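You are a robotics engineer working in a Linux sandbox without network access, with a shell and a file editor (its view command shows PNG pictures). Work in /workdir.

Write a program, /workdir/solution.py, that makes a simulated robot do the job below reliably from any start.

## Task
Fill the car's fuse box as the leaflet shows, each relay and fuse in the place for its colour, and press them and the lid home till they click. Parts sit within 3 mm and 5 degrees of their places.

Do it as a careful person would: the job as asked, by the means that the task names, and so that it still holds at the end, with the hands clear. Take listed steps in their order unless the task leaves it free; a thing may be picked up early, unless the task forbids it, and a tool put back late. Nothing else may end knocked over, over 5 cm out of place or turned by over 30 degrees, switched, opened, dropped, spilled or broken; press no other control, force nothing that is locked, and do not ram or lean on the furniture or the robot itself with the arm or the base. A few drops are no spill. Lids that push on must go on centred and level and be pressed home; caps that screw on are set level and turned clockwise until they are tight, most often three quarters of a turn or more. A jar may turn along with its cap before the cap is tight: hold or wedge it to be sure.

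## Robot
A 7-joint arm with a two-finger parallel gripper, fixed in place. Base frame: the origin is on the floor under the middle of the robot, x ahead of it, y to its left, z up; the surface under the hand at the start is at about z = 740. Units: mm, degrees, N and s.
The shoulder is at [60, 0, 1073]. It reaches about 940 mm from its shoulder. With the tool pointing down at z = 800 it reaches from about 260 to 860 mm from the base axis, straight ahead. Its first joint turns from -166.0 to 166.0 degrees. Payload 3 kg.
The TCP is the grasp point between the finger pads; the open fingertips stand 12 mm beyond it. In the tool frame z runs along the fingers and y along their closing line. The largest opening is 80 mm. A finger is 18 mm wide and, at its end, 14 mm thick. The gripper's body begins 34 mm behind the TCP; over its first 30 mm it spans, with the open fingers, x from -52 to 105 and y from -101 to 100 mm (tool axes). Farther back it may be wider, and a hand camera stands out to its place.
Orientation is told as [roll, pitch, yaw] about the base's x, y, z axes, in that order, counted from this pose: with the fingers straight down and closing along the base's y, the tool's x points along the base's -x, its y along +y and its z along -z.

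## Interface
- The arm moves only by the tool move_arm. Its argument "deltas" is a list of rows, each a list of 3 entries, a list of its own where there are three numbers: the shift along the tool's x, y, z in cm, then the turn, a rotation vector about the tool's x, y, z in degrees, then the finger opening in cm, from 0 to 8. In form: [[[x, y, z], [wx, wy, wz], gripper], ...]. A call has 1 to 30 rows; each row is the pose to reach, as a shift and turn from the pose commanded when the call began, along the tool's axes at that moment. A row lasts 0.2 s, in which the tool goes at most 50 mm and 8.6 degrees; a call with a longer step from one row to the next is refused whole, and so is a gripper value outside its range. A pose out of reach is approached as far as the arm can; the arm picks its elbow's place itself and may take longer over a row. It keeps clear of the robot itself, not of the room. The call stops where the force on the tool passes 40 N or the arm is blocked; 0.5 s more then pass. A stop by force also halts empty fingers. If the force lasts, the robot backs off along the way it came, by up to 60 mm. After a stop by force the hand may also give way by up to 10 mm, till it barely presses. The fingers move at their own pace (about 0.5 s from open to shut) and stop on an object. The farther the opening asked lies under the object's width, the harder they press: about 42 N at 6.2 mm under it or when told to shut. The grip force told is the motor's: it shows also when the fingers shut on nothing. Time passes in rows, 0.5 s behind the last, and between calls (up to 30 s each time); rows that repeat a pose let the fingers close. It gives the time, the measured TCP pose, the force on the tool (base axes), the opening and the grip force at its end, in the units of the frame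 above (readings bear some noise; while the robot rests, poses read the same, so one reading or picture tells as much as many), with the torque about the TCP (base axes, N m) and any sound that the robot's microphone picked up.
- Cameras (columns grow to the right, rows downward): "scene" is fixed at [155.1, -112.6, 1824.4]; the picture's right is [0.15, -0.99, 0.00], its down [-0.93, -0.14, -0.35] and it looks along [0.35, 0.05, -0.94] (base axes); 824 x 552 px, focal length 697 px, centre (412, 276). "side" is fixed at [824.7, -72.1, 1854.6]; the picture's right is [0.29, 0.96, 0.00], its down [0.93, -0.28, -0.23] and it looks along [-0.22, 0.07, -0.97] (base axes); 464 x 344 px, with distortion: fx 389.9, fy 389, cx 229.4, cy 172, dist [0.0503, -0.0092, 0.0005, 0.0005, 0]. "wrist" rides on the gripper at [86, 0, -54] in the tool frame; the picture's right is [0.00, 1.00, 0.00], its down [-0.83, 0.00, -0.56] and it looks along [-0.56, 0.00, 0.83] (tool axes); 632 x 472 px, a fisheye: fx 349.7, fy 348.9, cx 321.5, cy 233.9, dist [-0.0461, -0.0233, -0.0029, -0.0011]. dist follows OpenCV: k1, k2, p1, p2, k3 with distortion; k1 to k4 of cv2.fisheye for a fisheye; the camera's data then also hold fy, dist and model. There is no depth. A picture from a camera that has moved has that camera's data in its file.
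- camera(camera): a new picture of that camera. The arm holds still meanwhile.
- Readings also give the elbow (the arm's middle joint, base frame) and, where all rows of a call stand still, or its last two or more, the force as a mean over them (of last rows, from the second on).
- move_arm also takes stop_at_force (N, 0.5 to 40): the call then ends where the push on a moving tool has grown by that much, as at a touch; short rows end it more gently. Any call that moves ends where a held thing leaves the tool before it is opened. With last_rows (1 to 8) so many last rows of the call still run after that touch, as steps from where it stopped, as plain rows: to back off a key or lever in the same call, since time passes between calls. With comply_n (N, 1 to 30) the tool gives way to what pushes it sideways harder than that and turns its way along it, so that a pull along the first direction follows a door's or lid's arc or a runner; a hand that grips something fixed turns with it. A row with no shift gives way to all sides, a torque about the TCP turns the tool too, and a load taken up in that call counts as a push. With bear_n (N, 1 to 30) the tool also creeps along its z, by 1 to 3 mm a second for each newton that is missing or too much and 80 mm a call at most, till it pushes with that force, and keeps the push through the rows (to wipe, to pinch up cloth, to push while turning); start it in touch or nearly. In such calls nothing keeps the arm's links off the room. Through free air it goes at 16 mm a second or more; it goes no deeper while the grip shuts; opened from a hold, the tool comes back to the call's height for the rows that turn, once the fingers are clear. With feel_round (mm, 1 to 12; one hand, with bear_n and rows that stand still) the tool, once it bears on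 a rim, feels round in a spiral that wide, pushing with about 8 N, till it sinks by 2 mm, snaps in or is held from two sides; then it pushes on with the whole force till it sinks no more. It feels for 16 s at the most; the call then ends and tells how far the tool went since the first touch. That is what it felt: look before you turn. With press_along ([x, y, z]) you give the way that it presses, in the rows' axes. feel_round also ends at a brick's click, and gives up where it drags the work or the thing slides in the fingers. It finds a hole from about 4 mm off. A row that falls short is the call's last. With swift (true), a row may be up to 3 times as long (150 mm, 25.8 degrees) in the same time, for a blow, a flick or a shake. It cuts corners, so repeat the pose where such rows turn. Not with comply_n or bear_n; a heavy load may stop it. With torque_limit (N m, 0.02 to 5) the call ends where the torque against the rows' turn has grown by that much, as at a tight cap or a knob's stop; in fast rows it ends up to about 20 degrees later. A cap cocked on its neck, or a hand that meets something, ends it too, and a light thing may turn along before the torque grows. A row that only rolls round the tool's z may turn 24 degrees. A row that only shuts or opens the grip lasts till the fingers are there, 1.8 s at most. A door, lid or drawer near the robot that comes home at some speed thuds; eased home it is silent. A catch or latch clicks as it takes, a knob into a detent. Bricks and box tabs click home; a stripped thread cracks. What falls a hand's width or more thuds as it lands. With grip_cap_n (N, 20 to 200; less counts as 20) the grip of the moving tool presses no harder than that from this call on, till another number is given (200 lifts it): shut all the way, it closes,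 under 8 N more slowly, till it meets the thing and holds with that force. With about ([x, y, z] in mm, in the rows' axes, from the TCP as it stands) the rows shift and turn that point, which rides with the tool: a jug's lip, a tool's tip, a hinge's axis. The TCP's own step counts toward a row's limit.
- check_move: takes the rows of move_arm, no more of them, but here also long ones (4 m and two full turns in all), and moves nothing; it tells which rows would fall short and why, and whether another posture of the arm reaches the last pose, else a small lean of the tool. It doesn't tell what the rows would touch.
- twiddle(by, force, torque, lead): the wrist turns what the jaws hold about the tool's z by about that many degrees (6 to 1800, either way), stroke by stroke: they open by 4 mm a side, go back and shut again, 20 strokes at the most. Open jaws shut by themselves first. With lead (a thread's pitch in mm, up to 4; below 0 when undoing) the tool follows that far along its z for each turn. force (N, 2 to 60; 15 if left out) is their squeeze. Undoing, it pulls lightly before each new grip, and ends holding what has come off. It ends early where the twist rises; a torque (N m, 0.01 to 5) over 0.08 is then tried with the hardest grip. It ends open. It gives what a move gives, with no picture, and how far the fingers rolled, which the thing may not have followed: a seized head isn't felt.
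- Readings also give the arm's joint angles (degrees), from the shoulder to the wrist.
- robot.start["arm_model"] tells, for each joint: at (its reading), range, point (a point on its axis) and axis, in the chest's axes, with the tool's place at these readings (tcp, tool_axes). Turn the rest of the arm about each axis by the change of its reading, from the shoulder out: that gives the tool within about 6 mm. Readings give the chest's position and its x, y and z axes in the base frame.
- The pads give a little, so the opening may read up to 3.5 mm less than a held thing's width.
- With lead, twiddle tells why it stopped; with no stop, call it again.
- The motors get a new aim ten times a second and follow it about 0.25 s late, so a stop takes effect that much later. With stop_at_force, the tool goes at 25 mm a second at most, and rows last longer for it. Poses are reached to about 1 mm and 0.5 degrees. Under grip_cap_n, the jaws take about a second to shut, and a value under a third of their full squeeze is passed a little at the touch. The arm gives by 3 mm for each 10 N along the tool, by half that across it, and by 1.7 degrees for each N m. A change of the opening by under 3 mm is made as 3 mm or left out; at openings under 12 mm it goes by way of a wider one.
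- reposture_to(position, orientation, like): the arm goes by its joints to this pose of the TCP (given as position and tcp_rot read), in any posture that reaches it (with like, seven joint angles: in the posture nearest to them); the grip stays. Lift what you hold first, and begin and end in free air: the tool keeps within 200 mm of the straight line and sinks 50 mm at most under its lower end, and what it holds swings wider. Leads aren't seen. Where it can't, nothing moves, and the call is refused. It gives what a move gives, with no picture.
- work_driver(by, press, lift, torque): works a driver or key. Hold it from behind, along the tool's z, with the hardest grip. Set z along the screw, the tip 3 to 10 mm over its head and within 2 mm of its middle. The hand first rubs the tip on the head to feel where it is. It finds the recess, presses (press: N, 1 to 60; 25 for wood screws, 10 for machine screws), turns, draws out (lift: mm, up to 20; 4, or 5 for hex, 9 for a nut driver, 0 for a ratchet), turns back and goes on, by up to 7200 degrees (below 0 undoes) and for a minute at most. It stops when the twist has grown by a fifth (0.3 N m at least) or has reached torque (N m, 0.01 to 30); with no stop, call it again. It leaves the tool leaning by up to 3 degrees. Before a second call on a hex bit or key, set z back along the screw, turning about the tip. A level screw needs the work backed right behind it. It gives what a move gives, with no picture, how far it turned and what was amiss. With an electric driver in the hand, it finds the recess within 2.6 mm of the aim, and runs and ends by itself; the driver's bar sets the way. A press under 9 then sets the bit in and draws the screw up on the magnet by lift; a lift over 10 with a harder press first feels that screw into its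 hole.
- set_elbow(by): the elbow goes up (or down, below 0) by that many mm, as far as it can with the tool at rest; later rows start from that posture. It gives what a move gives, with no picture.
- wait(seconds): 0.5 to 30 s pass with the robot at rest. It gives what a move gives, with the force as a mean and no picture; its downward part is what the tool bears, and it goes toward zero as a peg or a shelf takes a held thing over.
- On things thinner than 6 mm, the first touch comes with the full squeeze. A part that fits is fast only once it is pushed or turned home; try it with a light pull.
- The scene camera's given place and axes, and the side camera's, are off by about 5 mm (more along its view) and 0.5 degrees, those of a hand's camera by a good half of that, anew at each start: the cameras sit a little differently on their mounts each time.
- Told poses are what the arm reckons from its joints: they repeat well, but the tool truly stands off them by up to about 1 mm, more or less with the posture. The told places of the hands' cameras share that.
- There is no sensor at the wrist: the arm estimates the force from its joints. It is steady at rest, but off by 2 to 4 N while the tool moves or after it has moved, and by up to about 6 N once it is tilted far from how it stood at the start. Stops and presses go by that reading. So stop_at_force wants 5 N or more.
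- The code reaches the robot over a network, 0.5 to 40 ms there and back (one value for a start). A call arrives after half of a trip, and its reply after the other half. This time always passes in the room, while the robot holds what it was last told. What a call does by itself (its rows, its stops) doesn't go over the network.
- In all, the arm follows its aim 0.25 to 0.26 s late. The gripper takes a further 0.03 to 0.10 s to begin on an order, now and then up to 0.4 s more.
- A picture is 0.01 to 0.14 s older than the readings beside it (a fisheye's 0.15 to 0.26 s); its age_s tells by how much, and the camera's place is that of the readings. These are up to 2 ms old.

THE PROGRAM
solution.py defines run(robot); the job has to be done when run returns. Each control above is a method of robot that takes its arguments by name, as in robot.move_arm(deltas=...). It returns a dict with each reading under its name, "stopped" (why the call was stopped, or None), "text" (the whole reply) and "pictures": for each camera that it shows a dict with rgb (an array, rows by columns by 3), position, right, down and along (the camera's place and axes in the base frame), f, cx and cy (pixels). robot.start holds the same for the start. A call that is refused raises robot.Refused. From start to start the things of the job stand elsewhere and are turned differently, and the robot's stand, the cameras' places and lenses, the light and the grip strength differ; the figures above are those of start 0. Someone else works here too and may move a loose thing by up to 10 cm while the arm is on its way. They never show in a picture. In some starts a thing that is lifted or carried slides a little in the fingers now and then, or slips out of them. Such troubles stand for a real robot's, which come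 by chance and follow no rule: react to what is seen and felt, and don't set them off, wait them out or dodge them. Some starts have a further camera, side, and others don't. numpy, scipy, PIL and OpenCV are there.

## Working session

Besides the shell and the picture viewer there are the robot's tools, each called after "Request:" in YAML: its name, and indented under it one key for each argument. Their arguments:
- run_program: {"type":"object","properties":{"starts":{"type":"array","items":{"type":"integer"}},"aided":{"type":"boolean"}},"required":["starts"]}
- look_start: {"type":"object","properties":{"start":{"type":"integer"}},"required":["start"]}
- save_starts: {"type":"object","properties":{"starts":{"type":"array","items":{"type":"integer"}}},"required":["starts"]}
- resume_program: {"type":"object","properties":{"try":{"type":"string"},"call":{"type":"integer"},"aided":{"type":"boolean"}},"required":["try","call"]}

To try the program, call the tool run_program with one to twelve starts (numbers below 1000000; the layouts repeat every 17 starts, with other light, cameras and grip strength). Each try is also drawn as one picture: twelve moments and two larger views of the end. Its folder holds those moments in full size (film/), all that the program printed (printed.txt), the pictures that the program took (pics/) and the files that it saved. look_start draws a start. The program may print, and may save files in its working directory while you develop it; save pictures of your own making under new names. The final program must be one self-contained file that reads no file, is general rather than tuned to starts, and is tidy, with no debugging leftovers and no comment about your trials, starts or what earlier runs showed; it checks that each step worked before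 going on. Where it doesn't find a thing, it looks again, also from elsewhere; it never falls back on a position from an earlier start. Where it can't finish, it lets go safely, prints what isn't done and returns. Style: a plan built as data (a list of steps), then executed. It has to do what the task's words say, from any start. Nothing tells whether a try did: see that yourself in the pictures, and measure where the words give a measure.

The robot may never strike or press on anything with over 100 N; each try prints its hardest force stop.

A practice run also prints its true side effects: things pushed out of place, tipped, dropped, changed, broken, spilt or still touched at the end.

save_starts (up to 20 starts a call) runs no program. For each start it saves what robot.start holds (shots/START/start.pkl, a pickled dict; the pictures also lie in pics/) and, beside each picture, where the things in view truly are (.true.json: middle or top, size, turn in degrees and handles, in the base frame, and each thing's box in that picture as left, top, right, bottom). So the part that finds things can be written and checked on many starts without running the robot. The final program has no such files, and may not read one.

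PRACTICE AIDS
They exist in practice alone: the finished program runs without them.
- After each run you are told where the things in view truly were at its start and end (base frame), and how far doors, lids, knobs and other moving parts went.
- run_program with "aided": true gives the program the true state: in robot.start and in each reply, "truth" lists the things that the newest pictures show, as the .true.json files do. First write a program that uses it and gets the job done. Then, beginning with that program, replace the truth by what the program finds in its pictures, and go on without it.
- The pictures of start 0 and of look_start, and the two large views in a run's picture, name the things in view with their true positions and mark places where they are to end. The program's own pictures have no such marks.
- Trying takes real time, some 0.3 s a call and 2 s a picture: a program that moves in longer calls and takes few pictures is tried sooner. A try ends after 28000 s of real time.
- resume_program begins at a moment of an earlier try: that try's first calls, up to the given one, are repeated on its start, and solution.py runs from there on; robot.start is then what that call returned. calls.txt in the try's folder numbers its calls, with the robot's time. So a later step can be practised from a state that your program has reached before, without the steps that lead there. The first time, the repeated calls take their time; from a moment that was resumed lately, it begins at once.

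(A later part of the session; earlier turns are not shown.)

```bash
cd /workdir; cat src/65_plans.py
```

```text
# ---------------------------------------------------------------- choosing grasps and places

@dataclass
class Grasp:
    """A hand pose with the openings before and after closing."""
    hand: Pose
    opening: float
    width: float
    cost: float
    force: float = 200.0


def shunned(hands, failures, radius=12.0):
    """A cost for hand poses like those that have failed before."""
    cost = np.zeros(len(hands.p))
    for failed in failures:
        alike = np.abs(dot(hands.R[..., 1], failed.R[:, 1])) * dot(hands.R[..., 2], failed.R[:, 2])
        cost += 1.5 * np.exp(-(1 - alike) / 0.03 - (norm(hands.p - failed.p) / radius) ** 2)
    return cost


def crowding(relief, hands, opening):
    """A cost for hands that come close to things; infinite where they would touch."""
    fingers, body = relief.fingers(hands, opening), relief.body(hands)
    gap = relief.gap(fingers, relief.tight)
    free = (gap > 0.3) & (relief.gap(body, relief.easy) > 1.8) & (relief.around.off_walls(body) > 15)
    cost = (0.1 * np.clip(1.8 - gap, 0, 2) + 0.6 * (relief.gap(fingers, relief.easy) < 0.3) + 0.08 * np.clip(6 - relief.gap(body, relief.wide), 0, 6)
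            + 0.06 * np.maximum(0, -relief.clutter_gap(fingers)) + 0.1 * np.maximum(0, 4 - relief.clutter_gap(body)))
    return np.where(free, cost, np.inf)


def pad_contact(hands, part_pose, axis, low, high):
    """The area over which the poorer of the two pads meets a block's faces across this axis."""
    local = part_pose.inverse() @ hands
    pads, closing = local.apply(PAD), local.R[:, None, :, 1]
    others = np.arange(3) != axis
    areas = []
    for face in (low[axis], high[axis]):
        hits = (pads + closing * ((face - pads[..., axis]) / closing[..., axis])[..., None])[..., others]
        areas.append(2.0 * np.all((hits > low[others]) & (hits < high[others]), axis=-1).sum(axis=1))
    return np.minimum(*areas)


def plan_head_grasp(part, relief, seats, failures=()):
    """A grasp from which the part can go straight into one of its seats (its two ways round)."""
    kind = part.kind
    flip, pitch, across, rise, gap = choices(flip=(0, 180), pitch=np.arange(-24, 25, 6), across=np.arange(-10, 11),
                                             rise=(2.5,), gap=(5, 3))
    R = hand_turn(flip, pitch)
    overhang = 12 * np.cos(np.radians(pitch)) + 9 * np.abs(np.sin(np.radians(pitch)))
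    depth = np.minimum(4.0, kind.seat + kind.half[2] - BOX_TOP - overhang - rise)
    grips = Pose(np.stack([across, 0 * across, kind.half[2] - depth], axis=1), R)
    hands = part.pose @ grips
    contact = pad_contact(hands, part.pose, 1, -kind.half, kind.half)
    seated = np.min([strain(seat @ grips) + 0.5 * ((seat @ grips).R[:, :, 0] @ seats[0].R[:, 0] < 0) for seat in seats],
                    axis=0)
    costs = (0.02 * np.abs(pitch) + 0.03 * np.abs(across) + 0.3 * (gap < 4) + 40 / np.maximum(contact, 1)
             + strain(hands) + seated + shunned(hands, failures) + np.where(contact < 45, np.inf, 0))
    width = 2 * kind.half[1]

    def judge(index):
        opening = width + 2 * gap[index]
        shut = relief.gap(relief.fingers(hands[index], width), relief.tight) > 0.3
        return (np.where(shut, crowding(relief, hands[index], opening), np.inf),
                lambda k, cost: Grasp(hands[index[k]], opening[k], width, cost))

    return cheapest(costs, judge)


def laying_cost(turns):
    """How hard it is to set parts down on a broad face or on the pins, given their turns in the tool frame."""
    def tilt(normals, pitch, either_side):
        cosines = normals @ hand_turn(0 * pitch, pitch)[:, 2].T
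        return np.degrees(np.arccos(np.clip((np.abs(cosines) if either_side else cosines).max(axis=-1), 0, 1)))

    return np.minimum(np.interp(tilt(turns[..., 0], np.arange(-30, 51, 5), True), [0, 10, 42, 50], [0, 0, 0.8, 2.5]),
                      np.interp(tilt(turns[..., 2], np.arange(-30, 76, 5), False), [0, 15, 25], [0.9, 1.5, 2.5]))


def plan_lift(part, relief, failures=()):
    """Any grasp from above that takes the part up."""
    kind, pose = part.kind, part.pose
    axis, side, skew, pitch, roll, along, gap = choices(
        axis=[k for k in range(3) if abs(pose.R[2, k]) < 0.75], side=(-1, 1), skew=np.arange(-40, 41, 10),
        pitch=(0, -10, 10, -20, 20, -30, 30, 42), roll=(0, -6, 6, -12, 12, -20, 20), along=(0, -4, 4, -8, 8), gap=(5, 2.5))
    axis = axis.astype(int)
    closing = pose.R.T[axis] * side[:, None]
    slope = np.degrees(np.arcsin(closing[:, 2]))
    R = hand_turn(heading(closing) - 90 + skew, pitch, roll)
    outline = pose.apply(kind.corners)
    spans = R[:, :, 1] @ (outline - pose.p).T
    width = spans.max(axis=1) - spans.min(axis=1)
    hands = Pose(pose.p + R[:, :, 1] * (spans.max(axis=1) - width / 2)[:, None] - 8 * R[:, :, 2]
                 + along[:, None] * np.cross(upward(R), R[:, :, 1]), R)
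    costs = (np.array([0.4, 0.0, 1.0 if kind is FUSE else 3.0])[axis] + 0.03 * np.abs(skew) + 0.012 * np.abs(pitch) + 0.01 * np.abs(roll)
             + 0.05 * np.abs(roll - slope) + np.where(axis == 2, 0.2, 0.05) * np.abs(along) + 0.4 * (gap < 4)
             + laying_cost(np.swapaxes(R, 1, 2) @ pose.R) + strain(hands) + shunned(hands, failures))

    def judge(index):
        trial, opening = hands[index], width[index] + 2 * gap[index]
        trial = trial.shifted(upward(trial.R) * ((outline[:, 2].min() + 12 - trial.p[:, 2]))[:, None])
        for _ in range(2):
            lack = np.max([0.8 - relief.gap(relief.fingers(trial, span), relief.tight) for span in (opening, width[index])]
                          + [2.2 - relief.gap(relief.body(trial), relief.easy)], axis=0)
            trial = trial.shifted(upward(trial.R) * (np.maximum(lack, 0) / upward(trial.R)[:, 2])[:, None])
        contact = np.zeros(len(index))
        for k in set(axis[index]):
            same = axis[index] == k
            contact[same] = pad_contact(trial[same], pose, k, -kind.half, kind.half)
            if k == 2:
                pins = pad_contact(trial[same], pose, k, kind.prongs[0] - [2.5, 0, 0], kind.prongs[1] + [2.5, 0, 0])
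                contact[same] = np.minimum(contact[same], np.where(pins > 60, 2 * pins, 0))
        extra = np.interp(contact, [30, 60, 120], [2.5, 0.9, 0]) + crowding(relief, trial, opening) + strain(trial)
        return (np.where(contact < 30, np.inf, extra),
                lambda k, cost: Grasp(trial[k], opening[k], width[index[k]], cost, 20.0 if axis[index[k]] == 2 else 200.0))

    return cheapest(costs, judge)


@dataclass
class Drag:
    """Shut fingers on top of a part, and the shift that draws it into the open."""
    hand: Pose
    shift: np.ndarray
    cost: float


def plan_drag(part, relief, failures=()):
    """A way to slide a part that the fingers cannot get round to where they can."""
    kind, pose = part.kind, part.pose
    bearing, length = choices(bearing=np.arange(0, 360, 10), length=(20, 35, 50, 70, 95))
    shifts = length[:, None] * level(bearing)
    outline = pose.apply(np.vstack([surface(low + np.minimum(2, (high - low) / 2), high - np.minimum(2, (high - low) / 2), 7)
                                    for low, high in part.blocks]))
    swept = outline + shifts[:, None, None] * np.linspace(0.1, 1, 10)[:, None, None]
    blocked = np.mean(relief.under(swept, relief.tight) > swept[..., 2] + 1, axis=-1).max(axis=-1)
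    smothered = np.mean(relief.around.height(swept[:, 3:]) > TABLE + 1, axis=(1, 2))
    ends = pose.p + shifts
    way_costs = (np.interp(relief.spacing(ends), [12, 25, 42], [3, 0.8, 0]) + 40 * blocked + 6 * smothered + 0.006 * length
                 + np.interp(reach(ends), [770, 860], [0, 1]) + np.where(relief.around.inside(ends) > 45, 0, np.inf))
    way, yaw, pitch, roll = choices(way=np.argsort(way_costs)[:24], yaw=np.arange(0, 360, 15),
                                    pitch=(0, -12, 12, -22, 22, -32, 32), roll=(0, -8, 8))
    way, R = way.astype(int), hand_turn(yaw, pitch, roll)
    tips = corners(*block((18, 28, 0), z=12)) @ np.swapaxes(R, 1, 2)
    weights = np.exp(-(tips[..., 2:] - tips[..., 2:].min(axis=1, keepdims=True)))
    top = pose.p + kind.half[np.argmax(np.abs(pose.R[2]))] / np.abs(pose.R[2]).max() * UP
    hands = Pose(top - (tips * weights).sum(axis=1) / weights.sum(axis=1), R)
    costs = (1.4 + way_costs[way] + 0.012 * np.abs(pitch) + 0.04 * np.abs(roll) + strain(hands)
             + strain(hands.shifted(shifts[way])) + shunned(hands, failures))

    def judge(index):
        extra = np.max([crowding(relief, hands[index].shifted(share * shifts[way[index]]), 0.0)
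                        for share in np.linspace(0, 1, 5)], axis=0)
        return extra, lambda k, cost: Drag(hands[index[k]], shifts[way[index[k]]], cost)

    return cheapest(costs, judge, batch=100, limit=3000)


@dataclass
class Pry:
    """A grasp with the fingertips on a stand, and the fingertip's edge and the turn that the hand rocks by."""
    hand: Pose
    opening: float
    fulcrum: np.ndarray
    rock: np.ndarray
    depth: float
    cost: float


def plan_pry(part, relief, things):
    """If the part is jammed, a way to lever it out while a fingertip holds the stand down."""
    if (depth := jam_depth(part, things)) is None:
        return None
    top = ground(part.pose.apply(corners(*part.kind.prongs)), things).max()
    width, plans = 2 * part.kind.half[1], []
    for flip, side in product((0, 180), (-90, 90)):
        hand = Pose(np.append(part.pose.p[:2], top + 12), hand_turn(part.pose.yaw + flip))
        way = level(part.pose.yaw + side)
        fulcrum, rock = hand.p - 12 * UP + (width / 2 + 14) * way, 26 * np.cross(UP, way)
        stroke = hand.rocked(fulcrum, np.outer((0, 0.5, 1), rock)).shifted(3 * UP)
        cost = np.max(crowding(relief, stroke, width + np.array([10, 0, 0])) + strain(stroke))
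        if abs(ground(fulcrum, things) - top) < 1 and np.isfinite(cost):
            plans.append(Pry(hand, width + 10, fulcrum, rock, depth, 4 + cost))
    return min(plans, key=lambda plan: plan.cost, default=None)


def plan_seating(kind, held, width, seats, relief):
    """Which of its two ways round the held part can be pushed home in, if any."""
    hands = stack(seats) @ held.inverse()
    steady = (abs(width + 0.8 - 2 * kind.half[1]) < 1.2 and abs(held.R[1, 1]) > 0.99 and held.R[2, 2] < -0.85)
    fingers, body = relief.fingers(hands, width + 5), relief.body(hands)
    free = (relief.gap(fingers, relief.tight) > -0.8) & (relief.gap(body, relief.easy) > 1) & (relief.clutter_gap(body) > 0)
    costs = np.where(free & steady, strain(hands) + 0.5 * (hands.R[:, :, 0] @ seats[0].R[:, 0] < 0), np.inf)
    return int(np.argmin(costs)) if np.isfinite(costs.min()) else None


def plan_lid_grasp(lid, relief, failures=()):
    """A grasp across the lid's handle."""
    flip, pitch, roll, along = choices(flip=(0, 180), pitch=(0, -8, 8, -16, 16, -24, 24, -32, 32),
                                       roll=(0, -5, 5, -10, 10), along=(0, -9, 9, -18, 18))
    R = hand_turn(flip, pitch, roll)
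    width, opening = 13.7, 30.0
    lowest = np.min(relief.fingers(Pose(np.zeros((len(R), 3)), R), opening)[..., 2], axis=1)
    hands = lid.pose @ Pose(np.stack([along, 0 * along, LID_HEIGHT + 2.5 - lowest], axis=1), R)
    costs = 0.03 * np.abs(pitch) + 0.2 * np.abs(roll) + 0.04 * np.abs(along) + strain(hands) + shunned(hands, failures)
    return cheapest(costs, lambda index: (crowding(relief, hands[index], opening),
                                          lambda k, cost: Grasp(hands[index[k]], opening, width, cost)))


def berths(kind):
    """Poses, in the lid's frame, of a part that lies on the lid with its head near an edge."""
    inset = 13 + kind.half[2]
    places = [(side * (95.5 - inset), y, 90 - 90 * side) for side in (1, -1) for y in (0, -30, 30)]
    places += [(x, side * (58.5 - inset), 90 * side) for side in (1, -1) for x in (-62, 62)]
    return stack([Pose(np.array([x, y, LID_HEIGHT + kind.half[0]]), turn("z", yaw) @ turn("y", 90))
                  for x, y, yaw in places])


def end_on(rests):
    """Nearly level hands that take lying parts by the head."""
    return Pose(rests.p + 10 * rests.R[..., 2] + 8 * UP, hand_turn(heading(rests.R[..., 2]), 78.0))


def berth_costs(rests, relief, failures=()):
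    """How hard it is to reach the heads of parts that lie like this."""
    hands = end_on(rests)
    costs = shunned(hands, failures, 25)
    for swing in (-10, 0, 10):
        swung = Pose(hands.p, turn("z", swing) @ hands.R)
        body = relief.body(swung)
        room = np.min([relief.gap(body, relief.easy), relief.clutter_gap(body), relief.around.off_walls(body) - 60], axis=0)
        costs = costs + np.minimum(strain(swung) + 3.0 * (room < 4), 3.0 if swing else np.inf) / (2 if swing else 1)
    return costs


def plan_lay(kind, held, width, rests, rest_costs, relief):
    """The hand pose that sets a held part down at one of the rests: on a broad face, on its pins or else on edge."""
    sides = np.vstack([turn("z", np.array([0, 180])), turn("y", -90) @ turn("z", np.array([90, 270])),
                       turn("z", np.array([90, 270]))])
    slants = (0, -8, 8, -16, 16, -25, 25, -40, 40)
    rest, side, tip, tilt = choices(rest=range(len(rest_costs)), side=range(6), tip=slants, tilt=slants)
    rest, side = rest.astype(int), side.astype(int)
    lying = Pose(rests.p[rest], rests.R[rest] @ turn("z", tip) @ turn("y", tilt) @ sides[side])
    hands = lying @ held.inverse()
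    floor = rests.p[rest, 2] - kind.half[0]
    lowest = np.min(lying.apply(kind.corners)[..., 2], axis=1)
    hands = hands.shifted((floor + 0.6 - lowest)[:, None] * UP)
    costs = (rest_costs[rest] + np.array([0.0, 1.5, 5.0])[side // 2] + 0.03 * np.abs(tip)
             + np.where(side // 2 == 1, 0.13, 0.04) * np.abs(tilt) + strain(hands)
             + np.where(hands.R[:, 2, 2] < -0.1, 0, np.inf))
    opening = width + 9

    def judge(index):
        trial = hands[index]
        drop = np.max([0.6 - relief.gap(relief.fingers(trial, opening), relief.easy),
                       2.5 - relief.gap(relief.body(trial), relief.easy), np.zeros(len(index))], axis=0)
        trial = trial.shifted(drop[:, None] * UP)
        return (np.where(drop < 10, 0.25 * drop + crowding(relief, trial, opening), np.inf),
                lambda k, cost: Grasp(trial[k], opening, width, cost))

    return cheapest(costs, judge)


def plan_free_spot(near, relief, opening, failures):
    """An upright hand with its fingertips just above a bare part of the table."""
    r, bearing = choices(r=np.arange(320, 641, 20), bearing=azimuth(near) + np.arange(-75, 76, 3))
    places = SHOULDER + r[:, None] * level(bearing)
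    places[:, 2] = TABLE + 14
    hands = Pose(places, hand_turn(bearing))
    bare = np.minimum(relief.spacing(places), relief.around.inside(places) - 40)
    costs = np.interp(bare, [20, 60, 110], [6, 1.5, 0]) + 0.002 * norm(places - near) + shunned(hands, failures, 60)
    return cheapest(costs + strain(hands),
                    lambda index: (crowding(relief, hands[index], opening), lambda k, cost: hands[index[k]]), batch=40)


def plan_station(box, parts, relief, held, failures=()):
    """The hand pose that sets the held lid down where it can serve as a rest for turning parts."""
    around = relief.around
    r, bearing, yaw = choices(r=np.arange(280, 661, 20), bearing=azimuth(box.pose.p) + np.arange(-75, 76, 3),
                              yaw=np.arange(0, 180, 15))
    places = SHOULDER + r[:, None] * level(bearing)
    places[:, 2] = TABLE
    lids = Pose(places, turn("z", yaw))
    outline = lids.apply(surface(*block((191, 117, 0)), 30))
    spacing = relief.spacing(outline).min(axis=1)
    margin = around.inside(outline).min(axis=1)
    costs = (np.interp(spacing, [12, 30, 60], [3, 1, 0]) + np.interp(margin, [8, 25, 45], [3, 0.7, 0])
             + 0.004 * np.abs(wrap(bearing - azimuth(box.pose.p))) + np.where((spacing < 12) | (margin < 8), np.inf, 0)
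             + np.interp(r, [300, 380], [1, 0]))
    hands = stack([lids @ Pose(np.zeros(3), turn("z", flip)) @ held.inverse() for flip in (0, 180)])
    strains = strain(hands)
    flips = np.argmin(strains, axis=0)
    hands = hands[flips, np.arange(len(flips))]
    costs += strains.min(axis=0) + shunned(hands, failures, 80)
    for part in parts:
        costs += np.interp(norm(outline - part.pose.p).min(axis=1), [30, 70, 125], [2, 0.5, 0])
    ends = berths(FUSE)[[0, 3]]

    def judge(index):
        extra = np.array([berth_costs(lids[index] @ ends[k], relief) for k in range(2)])
        return extra.min(axis=0) + 0.05 * np.minimum(extra.max(axis=0), 6), lambda k, cost: hands[index[k]]

    return cheapest(costs, judge, batch=60)


def plan_view(target, start, relief, opening, load, things, taken, height, failures):
    """A hand pose that shows the target well, from another side than the cameras that have taken it."""
    yaw, pitch, slant, rise = choices(yaw=azimuth(target) + np.arange(-105, 196, 20), pitch=(0, -15, 15),
                                      slant=(12, 25, 40), rise=(height, 1.3 * height, 1.7 * height))
    eyes = target + rise[:, None] * (UP - np.tan(np.radians(slant))[:, None] * level(yaw))
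    R = hand_turn(yaw, pitch)
    hands = Pose(eyes - R @ CAMERA_ON_HAND, R)
    costs = (0.02 * np.abs(slant + pitch - 28) + 0.01 * np.abs(pitch) + 0.015 * np.abs(slant - 25) + 1.5 * (rise / height - 1)
             + 0.003 * np.abs(wrap(yaw, azimuth(target) + 45) - wrap(hand_angles(start.R)[0], azimuth(start.p) + 45))
             + strain(hands) + shunned(hands, failures, 40) + np.where((slant + pitch > 3) & (slant + pitch < 45), 0, np.inf))
    for eye in taken:
        costs += 2.0 * np.exp(-(norm(unit(eyes - target) - unit(eye - target)) / 0.5) ** 2)

    def judge(index):
        hidden = [any(thing.hides(target[None], eye)[0] for thing in things) for eye in eyes[index]]
        return (np.where(relief.airy(hands[index], opening, load), 3.0 * np.array(hidden), np.inf),
                lambda k, cost: hands[index[k]])

    return cheapest(costs, judge, batch=40)


def plan_backdrop(hand, spot, relief, opening, load):
    """A pose near this one in which the hand's camera sees nothing but the table behind a spot of the tool frame."""
    x, y, yaw = choices(x=np.arange(-300, 301, 20), y=np.arange(-300, 301, 20), yaw=(0, -30, 30, -60, 60))
    hands = Pose(hand.p + np.stack([x, y, 0 * x], axis=1), turn("z", yaw) @ hand.R)
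    eyes, targets = hands.apply([CAMERA_ON_HAND]), hands.apply(spot + np.array([[0, 0, -14], [0, 0, 5], [0, 0, 27]]))
    behind = eyes + (targets - eyes) * (eyes[..., 2:] - TABLE) / np.maximum(eyes[..., 2:] - targets[..., 2:], 10)
    bare = np.minimum(relief.spacing(behind), relief.around.inside(behind)).min(axis=1)
    costs = 0.004 * np.hypot(x, y) + 0.006 * np.abs(yaw) + np.interp(bare, [0, 40, 65], [4, 0.6, 0]) + strain(hands)
    return cheapest(costs, lambda index: (np.where(relief.airy(hands[index], opening, load), 0, np.inf),
                                          lambda k, cost: hands[index[k]]), batch=40)
```

```bash
cd /workdir; cat src/70_scene.py
```

```text
# ---------------------------------------------------------------- keeping track of the table

SURVEY = ((480, (-28, 0, 28)), (680, (36, 12, -12, -36)), (400, (-55, -25, 25, 55)))


class Scene:
    """What is known of the things on the table, and the moves that only serve to see them."""

    def __init__(self, arm, parts):
        self.arm = arm
        self.parts = parts
        self.seated = {}
        self.things = {}
        self.mount = Pose(np.zeros(3), np.eye(3))
        self.wood = self.around = None
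        self.held = self.in_hand = None
        self.failures = []
        self.barren = []
        self.berth = 14.0

    @property
    def box(self):
        return self.things["box"]

    @property
    def lid(self):
        return self.things["lid"]

    @property
    def standing(self):
        return [thing for thing in self.things.values() if thing is not self.held]

    @property
    def loose(self):
        return [part for part in self.parts if part not in self.seated and part is not self.held]

    def relief(self, without=None):
        for part, seat in self.seated.items():
            part.pose = self.box.pose @ seat
        return Relief(self.around, [item for item in list(self.things.values()) + self.parts
                                    if item not in (without, self.held) and item.pose is not None])

    def load(self):
        """Points of the held thing in the tool frame."""
        if self.held is None:
            return np.zeros((0, 3))
        return self.in_hand.apply(np.vstack([surface(low, high, 20) for low, high in self.held.blocks]))

    def move(self, poses, **options):
        if not self.arm.follow(poses, **options):
            raise Setback(f"the arm stopped on its way ({self.arm.reading['stopped'] or 'out of reach'})")

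    @contextmanager
    def trying(self, hand):
        """Shun this pose of the hand from now on if the moves with it go wrong."""
        try:
            yield
        except Setback:
            self.failures.append(hand)
            raise

    def travel(self, goal, relief=None):
        """Swing over to the goal, as high above the things and as far from the walls as need be."""
        arm = self.arm
        path = sweep(arm.aim, goal)
        if self.around is not None:
            relief = relief or self.relief()
            gaps = self.around.wall_gaps(relief.bulk(path, arm.width, self.load()))
            for outward, gap in zip(self.around.outward, gaps.T):
                path = path.shifted(-ramp(np.maximum(0, self.berth + 14 - gap), 14)[:, None] * outward)
            lack = np.maximum(0, self.berth - relief.room(relief.bulk(path, arm.width, self.load())))
            path = path.shifted((ramp(path.p[:, 2] + lack, 14) - path.p[:, 2])[:, None] * UP)
        path = within_reach(path)
        poses = straight(arm.aim, path[0], 18) if norm(path.p[0] - arm.aim.p) > 0.5 else []
        for k in range(1, len(path.p)):
            poses += straight(path[k - 1], path[k], 46)
        if norm(path.p[-1] - goal.p) > 0.1:
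            poses += straight(path[-1], goal, 12)
        arm.raise_elbow()
        try:
            with self.trying(goal):
                self.move(poses)
        except Setback:
            self.berth = min(self.berth + 12, 50)
            raise
        arm.raise_elbow()

    def look(self):
        self.move([self.arm.aim])
        view = View(self.arm.robot.camera(camera="wrist")["pictures"]["wrist"], self.arm.pose, self.arm.width)
        view.camera = view.told @ self.mount
        return view

    def look_down(self, place, yaw):
        """A picture from high above with this place of the table near its middle."""
        goal = within_reach(Pose(np.append((place - 50 * level(yaw))[:2], 1030.0), hand_turn(yaw)))
        if self.arm.aim.p[2] < 1000 and self.around is None:
            self.move(straight(self.arm.aim, within_reach(Pose(np.append(self.arm.aim.p[:2], 1030.0), self.arm.aim.R))))
        if self.around is not None:
            goal = goal.shifted(-np.maximum(0, 40 - self.around.wall_gaps(Relief.body(goal))) @ self.around.outward)
        self.travel(goal)
        return self.look()

    def look_close(self, target, hands, height=170.0):
        """A picture of the target from nearby, from another side than these hands see it from."""
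        relief = self.relief()
        goal = plan_view(target, self.arm.aim, relief, self.arm.width, self.load(), self.standing,
                         [hand.apply(CAMERA_ON_HAND) for hand in hands], height, self.failures)
        if goal is None:
            return self.look_down(target, azimuth(target))
        self.travel(goal, relief)
        return self.look()

    def first_bearing(self):
        """The direction in which to look for the box."""
        if "box" in self.things:
            return azimuth(self.box.pose.p)
        bearing = azimuth(self.arm.aim.p)
        views = [View(self.arm.robot.camera(camera="scene")["pictures"]["scene"])]
        pose, quality = search_shape(BOX, views, SHOULDER + 450 * level(bearing), 560)
        return azimuth(pose.p) if quality > 0.4 else bearing

    def find_things(self, views, middle):
        """The box and the stands, as far as the pictures show them."""
        found = {}
        for name, shape, needed in FIXTURES:
            pose, quality = search_shape(shape, views, middle, 600, list(found.values()))
            if name in self.things and (pose is None or norm(pose.p - self.things[name].pose.p) > 140):
                near = search_shape(shape, views, self.things[name].pose.p, 140, list(found.values()))
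                pose, quality = near if near[1] + 0.25 > quality else (pose, quality)
            log("found", name, pose and pose.p, pose and pose.yaw, quality)
            if quality > needed:
                found[name] = Thing(name, shape, pose)
        return found

    def survey(self):
        """Look over the whole table afresh."""
        if self.held is None:
            self.arm.grip(80)
        bearing = self.first_bearing()
        rounds = [[SHOULDER + r * level(bearing + swing) for swing in swings] for r, swings in SURVEY]
        views, found = [], {}

        def look_round():
            places = sorted(rounds.pop(0), key=lambda place: azimuth(place) * np.sign(bearing - azimuth(self.arm.aim.p)))
            views.extend([self.look_down(place, azimuth(place)) for place in places])

        while rounds and len(found) < len(FIXTURES):
            look_round()
            found = self.find_things(views, SHOULDER + 580 * level(bearing))
        if "box" not in found:
            raise Moved("the box is nowhere to be seen")
        fixtures, middle = list(found.values()), found["box"].pose.p
        stands = sorted((thing.pose.p for thing in fixtures[1:]), key=lambda place: norm(place - self.arm.aim.p))
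        for place, swings in zip(stands, ((-55, 10, 75, 140), (140, 75, 10, -55))):
            views += [self.look_down(place, azimuth(place) + swing) for swing in swings]
        self.mount = fit_mount(fixtures, views, self.mount)
        box = found["box"]
        ways_round = [flat_pose(*box.pose.p[:2], box.pose.yaw + flip) for flip in (0, 180)]
        box.pose, _ = max((fit_shape(BOX, pose, views, ON_TABLE) for pose in ways_round), key=lambda fit: fit[1])
        log("box", box.pose.yaw, [round(fit_shape(BOX, pose, views, ON_TABLE)[1], 2) for pose in ways_round])
        self.mount = fit_mount(fixtures, views, self.mount, (2.5, 1.8, 1.2))
        self.wood = wood_colour(views, middle)
        while "lid" not in found:
            pose, quality = search_shape(LID, views, middle, 650, fixtures, self.wood, Surroundings(views, self.wood, fixtures))
            log("found lid", pose and pose.p, pose and pose.yaw, quality)
            if quality > (0.45 if rounds else 0.25):
                found["lid"] = Thing("lid", LID, pose)
            elif rounds:
                look_round()
            else:
                raise Moved("the lid is nowhere to be seen")
        self.things = found
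        self.around = Surroundings(views, self.wood, self.standing)
        for part in self.loose:
            part.pose, part.score = None, 0.0
        self.search(self.loose, views, middle, 620)

    def search(self, wanted, views, middle, radius):
        """Find these parts in the pictures, and look closer at those that stay in doubt."""
        for closer in (True, True, False):
            known = [part for part in self.parts if part.pose is not None and part not in wanted + [self.held]]
            for part in wanted:
                part.pose, part.score = None, 0.0
            find_parts(wanted, known, views, middle, radius, self.wood, self.standing, self.around, self.barren)
            log("search", [(part.name, part.pose and part.pose.p.round(), round(part.score, 2)) for part in wanted])
            wanted = [part for part in wanted if part.score < SURE]
            doubted = [part.pose.p for part in wanted if part.pose is not None]
            if not closer or not doubted:
                break
            for place in doubted:
                views.append(self.look_close(place, [view.hand for view in views]))

    def check_things(self, views, place):
        """Follow small shifts of the things near this place; a setback if one has gone."""
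        for thing in self.standing:
            if norm((thing.pose.p - place)[:2]) < 230:
                others = [other for other in self.standing if other is not thing]
                seen = sum(len(m.index) for view in views if (m := match_edges(thing.shape, thing.pose, view, 1, others)))
                if seen > 60:
                    pose, quality = fit_shape(thing.shape, thing.pose, views, ON_TABLE, (4, 2, 1.2), others)
                    log("check", thing.name, seen, quality, pose.p - thing.pose.p, wrap(pose.yaw - thing.pose.yaw))
                    if quality < 0.24:
                        raise Moved(f"the {thing.name} is not where it was")
                    thing.pose = pose

    def measure(self, part, views):
        """Fit the part anew in close pictures; False if they do not show it where it was."""
        search = PartSearch(part.kind, part.colour, part.pose.p, views, self.wood, self.standing)
        pose, quality = search.track(part.pose)
        log("measure", part.name, len(search.views), quality, pose.p, pose.p - part.pose.p, pose.R[2])
        if quality < 0.45:
            return False
        part.pose = pose
        return True

    def hunt(self, part):
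        """Look for a part round the place where it last was."""
        place, views = part.pose.p, []
        for _ in range(4):
            views.append(self.look_close(place, [view.hand for view in views], 260.0))
        self.check_things(views, place)
        self.search([part], views, place, 190)
        if part.score < CREDIBLE:
            self.barren.append((part.name, place))
            raise Moved(f"the {part.name} is not near its last place")

    def locate(self, part, views):
        """Bring the part and its neighbours up to date with close pictures; a setback if it has gone."""
        place = part.pose.p
        self.check_things(views, place)
        if not self.measure(part, views):
            self.hunt(part)
            if norm(part.pose.p - place) > 5:
                raise Setback(f"the {part.name} was not where it had been")
        for other in self.loose:
            if other is not part and other.pose is not None and norm(other.pose.p - place) < 60:
                self.measure(other, views)

    def fit_held(self, view):
        """The held thing's pose in the fingers, and how much better it fits than the pose known so far."""
        seen = copy(view)
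        seen.camera = view.hand.inverse() @ view.camera
        seen.clear = np.ones_like(view.clear)
        fingers = Thing("hand", Shape(hand_blocks(view.opening + 1.5), step=40), Pose(np.zeros(3), np.eye(3)))
        item, known = self.held, self.in_hand
        freedom = np.array([1.0, 0.5, 1.0, 1.0, 3.0, 1.0])
        if item is self.lid:
            pose, quality = max((fit_shape(LID, known.shifted(-slide * view.hand.R[2]), [seen], freedom, (4, 3, 2, 1.2), [fingers])
                                 for slide in (0, -3.5, 3.5, 7, 10.5)),
                                key=lambda fit: fit[1] - 0.006 * norm(fit[0].p - known.p))
            log("  held lid", quality, pose.p, pose.p - known.p, turn_between(known.R, pose.R))
            return pose, 0.0
        patch, ray = Patch(seen, known.p, item.colour, self.wood, []), unit(known.p - seen.camera.p)
        depth, across, y, tilt = choices(depth=np.arange(-6, 10.1, 2), across=np.arange(-10, 10.1, 0.7),
                                         y=np.arange(-1.5, 1.6, 0.5), tilt=np.arange(-32, 33, 4))
        trials = Pose(known.p + np.stack([depth, y, across], axis=1) @ [ray, [0, 1, 0], np.cross(ray, [0, 1, 0])],
                      turn("y", tilt) @ known.R)
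        scores = patch.score(item.kind, trials, 0) / (7 * item.kind.half.sum()) - 0.006 * np.abs(across) - 0.002 * np.abs(tilt)
        groups = [(depth == 0) & (np.abs(across) < 1.5) & (tilt == 0)] + [depth == value for value in np.unique(depth)]
        fits = [fit_shape(item.shape, trials[np.argmax(scores - ~group)], [seen], freedom, (1.2, 0.8), [fingers])
                for group in groups]
        merits = [quality - 0.012 * norm(pose.p - known.p) - 0.003 * norm(turn_between(known.R, pose.R))
                  for pose, quality in fits]
        best = int(np.argmax(merits))
        pose, quality = fits[best]
        log("  held", item.name, quality, pose.p, pose.p - known.p, Rotation.from_matrix(pose.R @ known.R.T).as_rotvec(degrees=True), merits[best] - merits[0])
        return pose, merits[best] - merits[0]

    def has_slid(self, view):
        """Whether the held part has clearly left its known pose; depth alone is too uncertain to count."""
        pose, gain = self.fit_held(view)
        across = norm(np.cross(pose.p - self.in_hand.p, unit(self.in_hand.p - CAMERA_ON_HAND)))
        return gain > 0.1 and (across > 1.2 or norm(turn_between(self.in_hand.R, pose.R)) > 4)

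    def measure_held(self):
        view = self.look()
        self.in_hand, _ = self.fit_held(view)
        self.held.pose = view.hand @ self.in_hand
        return view

    def inspect(self, hand):
        """Measure the held part against the bare table, close to this pose of the hand."""
        relief = self.relief()
        self.travel(plan_backdrop(hand, self.in_hand.p, relief, self.arm.width, self.load()) or hand, relief)
        self.measure_held()

    def sight_box(self, view):
        """The box's pose as this one picture shows it, so that the camera's own errors cancel."""
        self.check_things([view], self.box.pose.p)
        hiding = list(self.seated) + [self.held] * (self.held is not None)
        pose, quality = fit_shape(BOX, self.box.pose, [view], np.array([2, 2, 2, 0.3, 0.3, 1]), (2, 1.2, 0.8), hiding)
        log("  box", quality, pose.p - self.box.pose.p, turn_between(self.box.pose.R, pose.R))
        return pose
```

```bash
cd /workdir; cat src/80_job.py
```

```text
# ---------------------------------------------------------------- the job

# Rounded edges make a held part seem farther from the camera than it is (mm), and the pockets'
# inner edges make the box seem shifted toward the row that the camera is over (per mm off its middle).
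PART_BIAS, POCKET_BIAS = 0.8, 0.02


def squeezed(item, pose, width):
    """Where a thing comes to lie in the tool frame as the fingers close on it down to this width."""
    body = corners(*HANDLE) if item.name == "lid" else item.kind.corners
    axis = np.argmax(np.abs(pose.R[1]))
    askew = np.cross(pose.R[:, axis] * np.sign(pose.R[1, axis]), [0, 1, 0])
    turns = spin(np.outer(np.linspace(1, 0, 21), np.degrees(np.arcsin(norm(askew))) * unit(askew))) @ pose.R
    spans = turns[:, 1] @ body.T
    k = np.argmin(np.abs(np.ptp(spans, axis=1) - width - 0.8) + 0.02 * np.arange(21))
    middle = pose.apply(body.mean(axis=0)) if item.name == "lid" else pose.p
    place = middle - turns[k] @ pose.inverse().apply(middle)
    place[1] = -(spans[k].max() + spans[k].min()) / 2
    return Pose(place, turns[k])


class Job:
    """The moves that handle things. Each step is called again until it says that it is done."""

    def __init__(self, robot, parts):
        self.arm = Arm(robot)
        self.scene = Scene(self.arm, parts)
        self.in_work = None
        self.stale = True

    # ---- small moves

    def study(self, target, plan, height=170.0):
        """Two pictures of a target: one from aside, then one between the open fingers over the planned grasp."""
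        scene = self.scene
        self.arm.grip(56)
        if plan is None:
            first = scene.look_close(target, [], height)
            return [first, scene.look_close(target, [first.hand], height)]
        above = within_reach(plan.hand.shifted(50 * upward(plan.hand.R)).backed(25))
        first = scene.look_close(target, [above], height)
        with scene.trying(plan.hand):
            scene.travel(above)
        return [first, scene.look()]

    def line_up(self, goal):
        if norm(goal.p - self.arm.aim.p) > 70 or norm(turn_between(self.arm.aim.R, goal.R)) > 10:
            self.scene.travel(goal)
        else:
            self.scene.move(straight(self.arm.aim, goal, 15))
        self.arm.settle(goal)

    def ease(self, goal):
        """Come gently onto the goal; gives how far above it the hand met something.

        The force is only an estimate, so a touch counts once it has been felt twice at the same height."""
        arm, short = self.arm, np.inf
        aim = Pose(goal.p + arm.aim.p - arm.pose.p, arm.aim.R @ arm.pose.R.T @ goal.R)
        for force in (8, 9, 10, 11):
            if arm.line(aim, 2.0, stop_at_force=force):
                return 0.0
            if self.scene.held is not None and arm.width < 5:
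                raise Setback(f"the {self.scene.held.name} has slipped out")
            before, short = short, max(0.01, arm.pose.p[2] - goal.p[2])
            log("  touch", force, short, arm.force)
            if before - short < 2 or short < 1:
                break
        return short

    def lower(self, goal, distance=30.0):
        self.line_up(goal.shifted(distance * upward(goal.R)))
        return self.ease(goal)

    def rise(self, distance=35.0):
        aim = self.arm.aim
        self.scene.move(straight(aim, within_reach(aim.shifted(distance * upward(aim.R))), 8))

    def close_on(self, item, opening, force):
        arm, scene = self.arm, self.scene
        arm.grip(0, force)
        log("  width", arm.width, arm.force)
        if arm.width < 5:
            arm.grip(opening)
            raise (Moved if item is scene.lid else Setback)(f"the fingers missed the {item.name}")
        scene.held, scene.in_hand = item, squeezed(item, arm.pose.inverse() @ item.pose, arm.width)

    def take(self, item, grasp):
        """Close the hand on a part or the lid and lift it."""
        self.arm.grip(grasp.opening)
        with self.scene.trying(grasp.hand):
            short = self.lower(grasp.hand)
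            log("take", item.name, grasp.force, grasp.cost, np.array(hand_angles(grasp.hand.R)).round(),
                "short", short, "off", self.arm.pose.p - grasp.hand.p, "width", grasp.width)
            if short > 2.5:
                raise Setback(f"the hand met something beside the {item.name}")
            self.close_on(item, grasp.opening, grasp.force)
            self.rise()

    def let_go(self, opening):
        scene = self.scene
        scene.held.pose = self.arm.pose @ scene.in_hand
        scene.held = None
        self.arm.grip(opening)
        self.rise()

    def bottomed(self):
        """Whether it is the fingertips that bear on the box rather than the held part."""
        tips = Relief.fingers(self.arm.pose, self.arm.width)
        return self.scene.held is not self.scene.lid and tips[:, 2].min() < BOX_TOP + 1.0

    def regrip(self):
        """Take a part that stands in its pocket a little higher."""
        arm, scene = self.arm, self.scene
        arm.line(Pose(arm.pose.p + 0.5 * UP, arm.aim.R), 2.0)
        place = arm.pose @ scene.in_hand
        arm.grip(arm.width + 7)
        arm.line(arm.aim.shifted(3 * UP), 1.5)
        arm.grip(0)
        scene.in_hand = arm.pose.inverse() @ place
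        log("  regrip", arm.width)

    def press(self, home, lead_in):
        """Push the held thing down to its home, working it round if it catches; True once it has clicked."""
        arm, start = self.arm, self.arm.aim
        if self.ease(home.shifted(lead_in * UP)) > 0.5:
            log("  met", arm.pose.p - home.p, arm.force)
            self.scene.move(straight(arm.aim, start, 6))
            return False
        arm.settle(home.shifted(lead_in * UP))
        heard, idle = len(arm.sounds), arm.force[2]
        down = -(UP + 0.2 * level(azimuth(home.p)))

        def clicked():
            return any("snap" in sound or "click" in sound for sound in arm.sounds[heard:])

        def push(limit):
            while not clicked() and (force := arm.force[2] - idle) < limit and arm.aim.p[2] > home.p[2] - 19:
                way = down if force > 4 else 0.2 * (home.p - arm.pose.p) * [1, 1, 0] - UP
                step = np.clip(0.3 * (limit + 3 - force), 1.2, 2.4) * way
                if not arm.line(arm.aim.shifted(step), 1.2):
                    break
                log("    push", arm.pose.p - home.p, arm.force)

        push(23)
        for radius, limit in ((1.5, 28), (2.8, 32)):
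            if not clicked() and arm.width > 5 and self.bottomed():
                self.regrip()
                push(23)
            if not clicked() and arm.width > 5:
                middle = arm.aim.shifted(-4.5 * down)
                arm.follow([middle] + [middle.shifted(radius * level(angle)) for angle in range(0, 391, 30)] + [middle])
                push(limit)
        log("  press", arm.pose.p - home.p, arm.force, arm.width, arm.sounds[heard:], arm.reading["stopped"])
        if clicked():
            arm.line(arm.aim.shifted(1.5 * down), 1.0)
        arm.line(Pose(arm.pose.p + 0.5 * UP, arm.aim.R), 2.0)
        if not clicked():
            self.scene.move(straight(arm.aim, start, 4))
        return clicked()

    def put_down(self):
        """Set the held part down on the bare table, however it lies in the fingers."""
        arm, scene = self.arm, self.scene
        hand = plan_free_spot(arm.aim.p, scene.relief(), arm.width + 14, scene.failures)
        if hand is None:
            raise Moved("there is no free place on the table")
        scene.travel(hand.shifted(55 * UP))
        self.lower(hand, 45)
        log("put down", arm.pose.p)
        self.let_go(arm.width + 14)

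    def recover(self):
        """After a setback: get clear, and note whether the held thing has been lost."""
        arm, scene = self.arm, self.scene
        if scene.held is not None and arm.width < 5:
            item, scene.held = scene.held, None
            place = (arm.pose @ scene.in_hand).p
            item.pose = Pose(np.append(place[:2], ground(place, scene.standing) + 8), item.pose.R)
            self.stale |= item is scene.lid
        if arm.aim.p[2] < 900:
            arm.line(within_reach(arm.aim.shifted(35 * upward(arm.aim.R))), 8)
        if scene.held is None:
            arm.grip(max(arm.opening, 50))

    # ---- parts

    def seats(self, kind, pocket):
        """The two ways round in which a part sits in a pocket, in the box's frame."""
        return [Pose(np.array([*pocket, kind.seat - TABLE]), turn("z", yaw)) for yaw in (0, 180)]

    def plan_for(self, part, pocket):
        """The best next move for a loose part: take it by the head, lift it anyhow or drag it."""
        relief = self.scene.relief(without=part)
        if pry := plan_pry(part, relief, self.scene.standing):
            return pry
        seats = [self.scene.box.pose @ seat for seat in self.seats(part.kind, pocket)]
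        head = plan_head_grasp(part, relief, seats, self.scene.failures)
        if head and head.cost < 3.0:
            return head
        lift = plan_lift(part, relief, self.scene.failures)
        drag = None if lift and lift.cost < 1.5 or part.drags > 5 else plan_drag(part, relief, self.scene.failures)
        plans = [replace(plan, cost=plan.cost + extra)
                 for plan, extra in ((head, -2.0), (lift, 0.0), (drag, 0.4 + 1.5 * part.drags)) if plan]
        return min(plans, key=lambda plan: plan.cost, default=None)

    def pick(self, part, pocket):
        scene = self.scene
        scene.locate(part, self.study(part.pose.p, self.plan_for(part, pocket)))
        plan = self.plan_for(part, pocket)
        if plan is None:
            raise Stuck(f"there is no way to get at the {part.name}")
        {Grasp: self.take, Drag: self.drag, Pry: self.pry}[type(plan)](part, plan)

    def drag(self, part, plan):
        arm = self.arm
        arm.grip(0)
        self.scene.failures.append(plan.hand)
        part.drags += 1
        short = self.lower(plan.hand.shifted(-11 * UP))
        log("drag", part.name, plan.cost, plan.shift, np.array(hand_angles(plan.hand.R)).round(), "short", short)
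        if 0 < short < 17:
            start = arm.aim.shifted(-3 * UP)
            arm.line(start, 1.0)
            sink = max(0.0, part.pose.p[2] - part.kind.half[0] - TABLE) if abs(part.pose.R[2, 0]) > 0.7 else 0.0
            arm.line(start.shifted(plan.shift - min(sink, 4) * UP), 4.0, stop_at_force=14)
            log("  dragged", arm.pose.p - start.p, arm.force, arm.reading["stopped"])
            part.pose = part.pose.shifted(0.9 * (arm.pose.p - start.p) * [1, 1, 0])
        self.rise()
        arm.grip(50)

    def pry(self, part, plan):
        """Lever a jammed part up, slowly so that it does not slide in the pads; keep it if it comes free."""
        arm, scene = self.arm, self.scene
        arm.grip(plan.opening)
        short = self.lower(plan.hand.shifted(-9 * UP))
        log("pry", part.name, part.pose.p, plan.cost, "short", short, arm.force)
        if abs(short - 9) > 3:
            raise Setback(f"the fingertips did not land beside the {part.name}")
        start = arm.aim.shifted(-5.5 * UP)
        self.close_on(part, plan.opening, 200.0)
        arm.line(start, 2.0)
        fulcrum, idle = plan.fulcrum + start.p - plan.hand.p, arm.torque
        rocked = arm.follow([start.rocked(fulcrum, share * plan.rock) for share in np.linspace(0, 1, 76)])
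        log("   rock", arm.pose.p - plan.hand.p, arm.force, idle, arm.torque, dot(arm.torque - idle, unit(plan.rock)), arm.width)
        if rocked and plan.depth < 8 and abs(dot(arm.torque - idle, unit(plan.rock))) < 0.52:
            return self.rise()
        start, back = Pose(arm.pose.p, arm.aim.R), arm.aim.R @ turn_between(arm.aim.R, start.R)
        arm.follow([start.rocked(start.p - 22 * UP, share * back) for share in np.linspace(0, 1, 27)])
        self.let_go(plan.opening)

    def lay(self, part):
        """Set the held part down on the lid, from where the hand can take it by the head."""
        arm, scene = self.arm, self.scene

        def plan():
            relief, rests = scene.relief(), scene.lid.pose @ berths(part.kind)
            return plan_lay(part.kind, scene.in_hand, arm.width, rests, berth_costs(rests, relief, scene.failures), relief)

        if release := plan():
            scene.travel(release.hand.shifted(45 * UP))
            scene.check_things([scene.measure_held()], scene.lid.pose.p)
            release = plan()
        if release is None:
            return self.put_down()
        short = self.lower(release.hand, 16)
        log("lay", part.name, release.cost, np.array(hand_angles(release.hand.R)).round(), "short", short)
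        self.let_go(release.opening)

    def insert(self, part, pocket):
        """Push the held part into its pocket, or lay it down if the hand holds it the wrong way for that."""
        arm, scene = self.arm, self.scene
        seats = self.seats(part.kind, pocket)
        clear = BOX_TOP + 7 - (part.kind.seat - part.kind.tip)
        offset = 0.8 * level(137.0 * part.misses) * (part.misses > 1)

        def way_in():
            return plan_seating(part.kind, scene.in_hand, arm.width, [scene.box.pose @ seat for seat in seats], scene.relief())

        def home(box):
            seat = box @ seats[way]
            hand = Pose(seat.p, turn("z", seat.yaw)) @ scene.in_hand.inverse()
            return hand.shifted(-PART_BIAS * level(hand.yaw) - POCKET_BIAS * pocket[1] * box.R[:, 1] + offset)

        if abs(np.ptp(scene.in_hand.apply(part.kind.corners)[:, 1]) - arm.width - 1) > 4:
            return self.put_down()
        if (way := way_in()) is not None:
            scene.inspect(home(scene.box.pose).shifted((clear + 25) * UP))
        if (way := way_in()) is None:
            return self.lay(part)
        scene.travel(home(scene.box.pose).shifted((clear + 12) * UP))
        self.line_up(home(scene.box.pose).shifted(clear * UP))
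        view = scene.look()
        goal = home(scene.sight_box(view))
        if scene.has_slid(view):
            raise Setback(f"the {part.name} has slid in the fingers")
        self.line_up(goal.shifted(clear * UP))
        log("insert", part.name, np.array(hand_angles(goal.R)).round(), goal.p)
        if not self.press(goal, 12.0):
            part.misses += 1
            raise Setback(f"the {part.name} did not click")
        self.let_go(arm.width + 8)
        scene.seated[part] = seats[way]

    # ---- the steps

    def fit(self, kind, colour, pocket):
        scene = self.scene
        if scene.held is not None:
            self.insert(scene.held, pocket)
        else:
            if self.in_work is None or self.in_work.pose is None:
                found = [part for part in scene.loose if (part.kind, part.colour) == (kind, colour) and part.pose]
                if not found:
                    raise Moved(f"no {colour} {kind.name} is to be seen")
                self.in_work = min(found, key=lambda part: getattr(self.plan_for(part, pocket), "cost", np.inf))
            self.pick(self.in_work, pocket)
        if self.in_work in scene.seated:
            self.in_work = None
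            return True
        return False

    def take_lid(self):
        scene = self.scene

        def plan():
            grasp = plan_lid_grasp(scene.lid, scene.relief(), self.scene.failures)
            if grasp is None:
                raise Moved("the lid's handle is out of reach")
            return grasp

        views = self.study(scene.lid.pose.apply(LID_HEIGHT * UP), plan(), 200.0)
        scene.check_things(views, scene.lid.pose.p)
        scene.lid.pose, quality = fit_shape(LID, scene.lid.pose, views, ANYHOW, (3, 2, 1.2))
        log("lid", quality, scene.lid.pose.p, scene.lid.pose.R[2])
        if quality < 0.24:
            raise Moved("the lid is not where it was")
        self.take(scene.lid, plan())

    def park_lid(self):
        scene = self.scene
        if scene.held is None:
            self.take_lid()

        def plan():
            hand = plan_station(scene.box, [part for part in scene.loose if part.pose], scene.relief(), scene.in_hand, self.scene.failures)
            if hand is None:
                raise Moved("there is no free place for the lid")
            return hand

        scene.measure_held()
        hand = plan()
        station = hand @ scene.in_hand
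        scene.travel(hand.shifted(30 * UP))
        scene.measure_held()
        hand = station @ scene.in_hand.inverse()
        short = self.lower(hand.shifted(-3 * UP), 20)
        log("park", station.p, station.yaw, "short", short)
        if short > 8:
            self.scene.failures.append(hand)
            raise Setback("the lid met something where it was to stand")
        self.let_go(30)
        scene.lid.pose = flat_pose(*scene.lid.pose.p[:2], scene.lid.pose.yaw)
        return True

    def close_lid(self):
        arm, scene = self.arm, self.scene
        if scene.held is None:
            self.take_lid()
        box = scene.box.pose
        for attempt in range(5):
            homes = stack([flat_pose(*box.p[:2], box.yaw + flip, box.p[2] + 31) for flip in (0, 180)]) @ scene.in_hand.inverse()
            home = homes[np.argmin(strain(homes) + 0.001 * np.abs(posture(homes).angles[:, 4]))]
            above = home.shifted(48 * UP)
            settled = attempt and norm(above.p - arm.pose.p) < 2.5 and norm(turn_between(arm.pose.R, above.R)) < 1.5
            if not attempt:
                scene.travel(above.shifted(10 * UP))
            self.line_up(above)
            if settled:
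                break
            box = scene.sight_box(scene.measure_held())
        log("close", home.p)
        if not self.press(home, 10.0):
            raise Setback("the lid did not click")
        self.let_go(30)
        return True

    def withdraw(self):
        self.arm.grip(80)
        self.rise(120)
        return True

    def empty_hand(self):
        if self.scene.held is not None:
            self.park_lid() if self.scene.held is self.scene.lid else self.put_down()
        return True

    def carry_out(self, step):
        """Work at a step through its setbacks; False if it will not succeed."""
        self.in_work, setbacks, in_a_row = self.scene.held, 0, 0
        for part in self.scene.loose:
            part.drags = 0
        for _ in range(26):
            try:
                if self.stale:
                    if self.scene.held is not None and self.scene.held is self.scene.lid:
                        self.park_lid()
                    self.scene.survey()
                    self.stale = False
                if step.action(self, *step.arguments):
                    return True
                in_a_row = 0
            except Setback as setback:
                log("!!!!!", setback, self.arm.pose.p, self.arm.force, self.arm.elbow_drift)
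                setbacks, in_a_row = setbacks + 1, in_a_row + 1
                self.stale |= isinstance(setback, Moved) or in_a_row % 4 == 0
                self.recover()
                if setbacks > 10 or isinstance(setback, Stuck) and setbacks > 1:
                    print(f"Cannot {step.title}: {setback}.")
                    break
        return False


@dataclass(frozen=True)
class Step:
    """One step of the plan; those of the same stage may be taken in any order."""
    stage: int
    title: str
    action: object
    arguments: tuple = ()


RELAYS = ["white", "black", "blue", "black", "green"]
FUSES = ["blue", "orange", "yellow", "green", "yellow", "red", "green", "orange"]
FILLING = ([(RELAY, colour, pocket) for colour, pocket in zip(RELAYS, RELAY_POCKETS)]
           + [(FUSE, colour, pocket) for colour, pocket in zip(FUSES, FUSE_POCKETS)])
PLAN = ([Step(0, "stand the lid on the table as a rest", Job.park_lid)]
        + [Step(1 if kind is RELAY else 2, f"press the {colour} {kind.name} home", Job.fit, (kind, colour, pocket))
           for kind, colour, pocket in FILLING]
        + [Step(3, "press the lid home", Job.close_lid), Step(4, "take the hand away", Job.withdraw)])
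LET_GO = Step(0, "set down what the hand holds", Job.empty_hand)


def run(robot):
    job = Job(robot, [Part(kind, colour) for kind, colour, _ in FILLING])
    todo, put_off = list(PLAN), set()
    while todo:
        step = todo[0]
        log("=====", step.title)
        if job.carry_out(step):
            todo.pop(0)
        elif job.carry_out(LET_GO) and step not in put_off:
            put_off.add(step)
            todo.sort(key=lambda other: (other.stage, other is step))
        else:
            break
    print("Not done: " + "; ".join(step.title for step in todo) if todo else "Done.")
```

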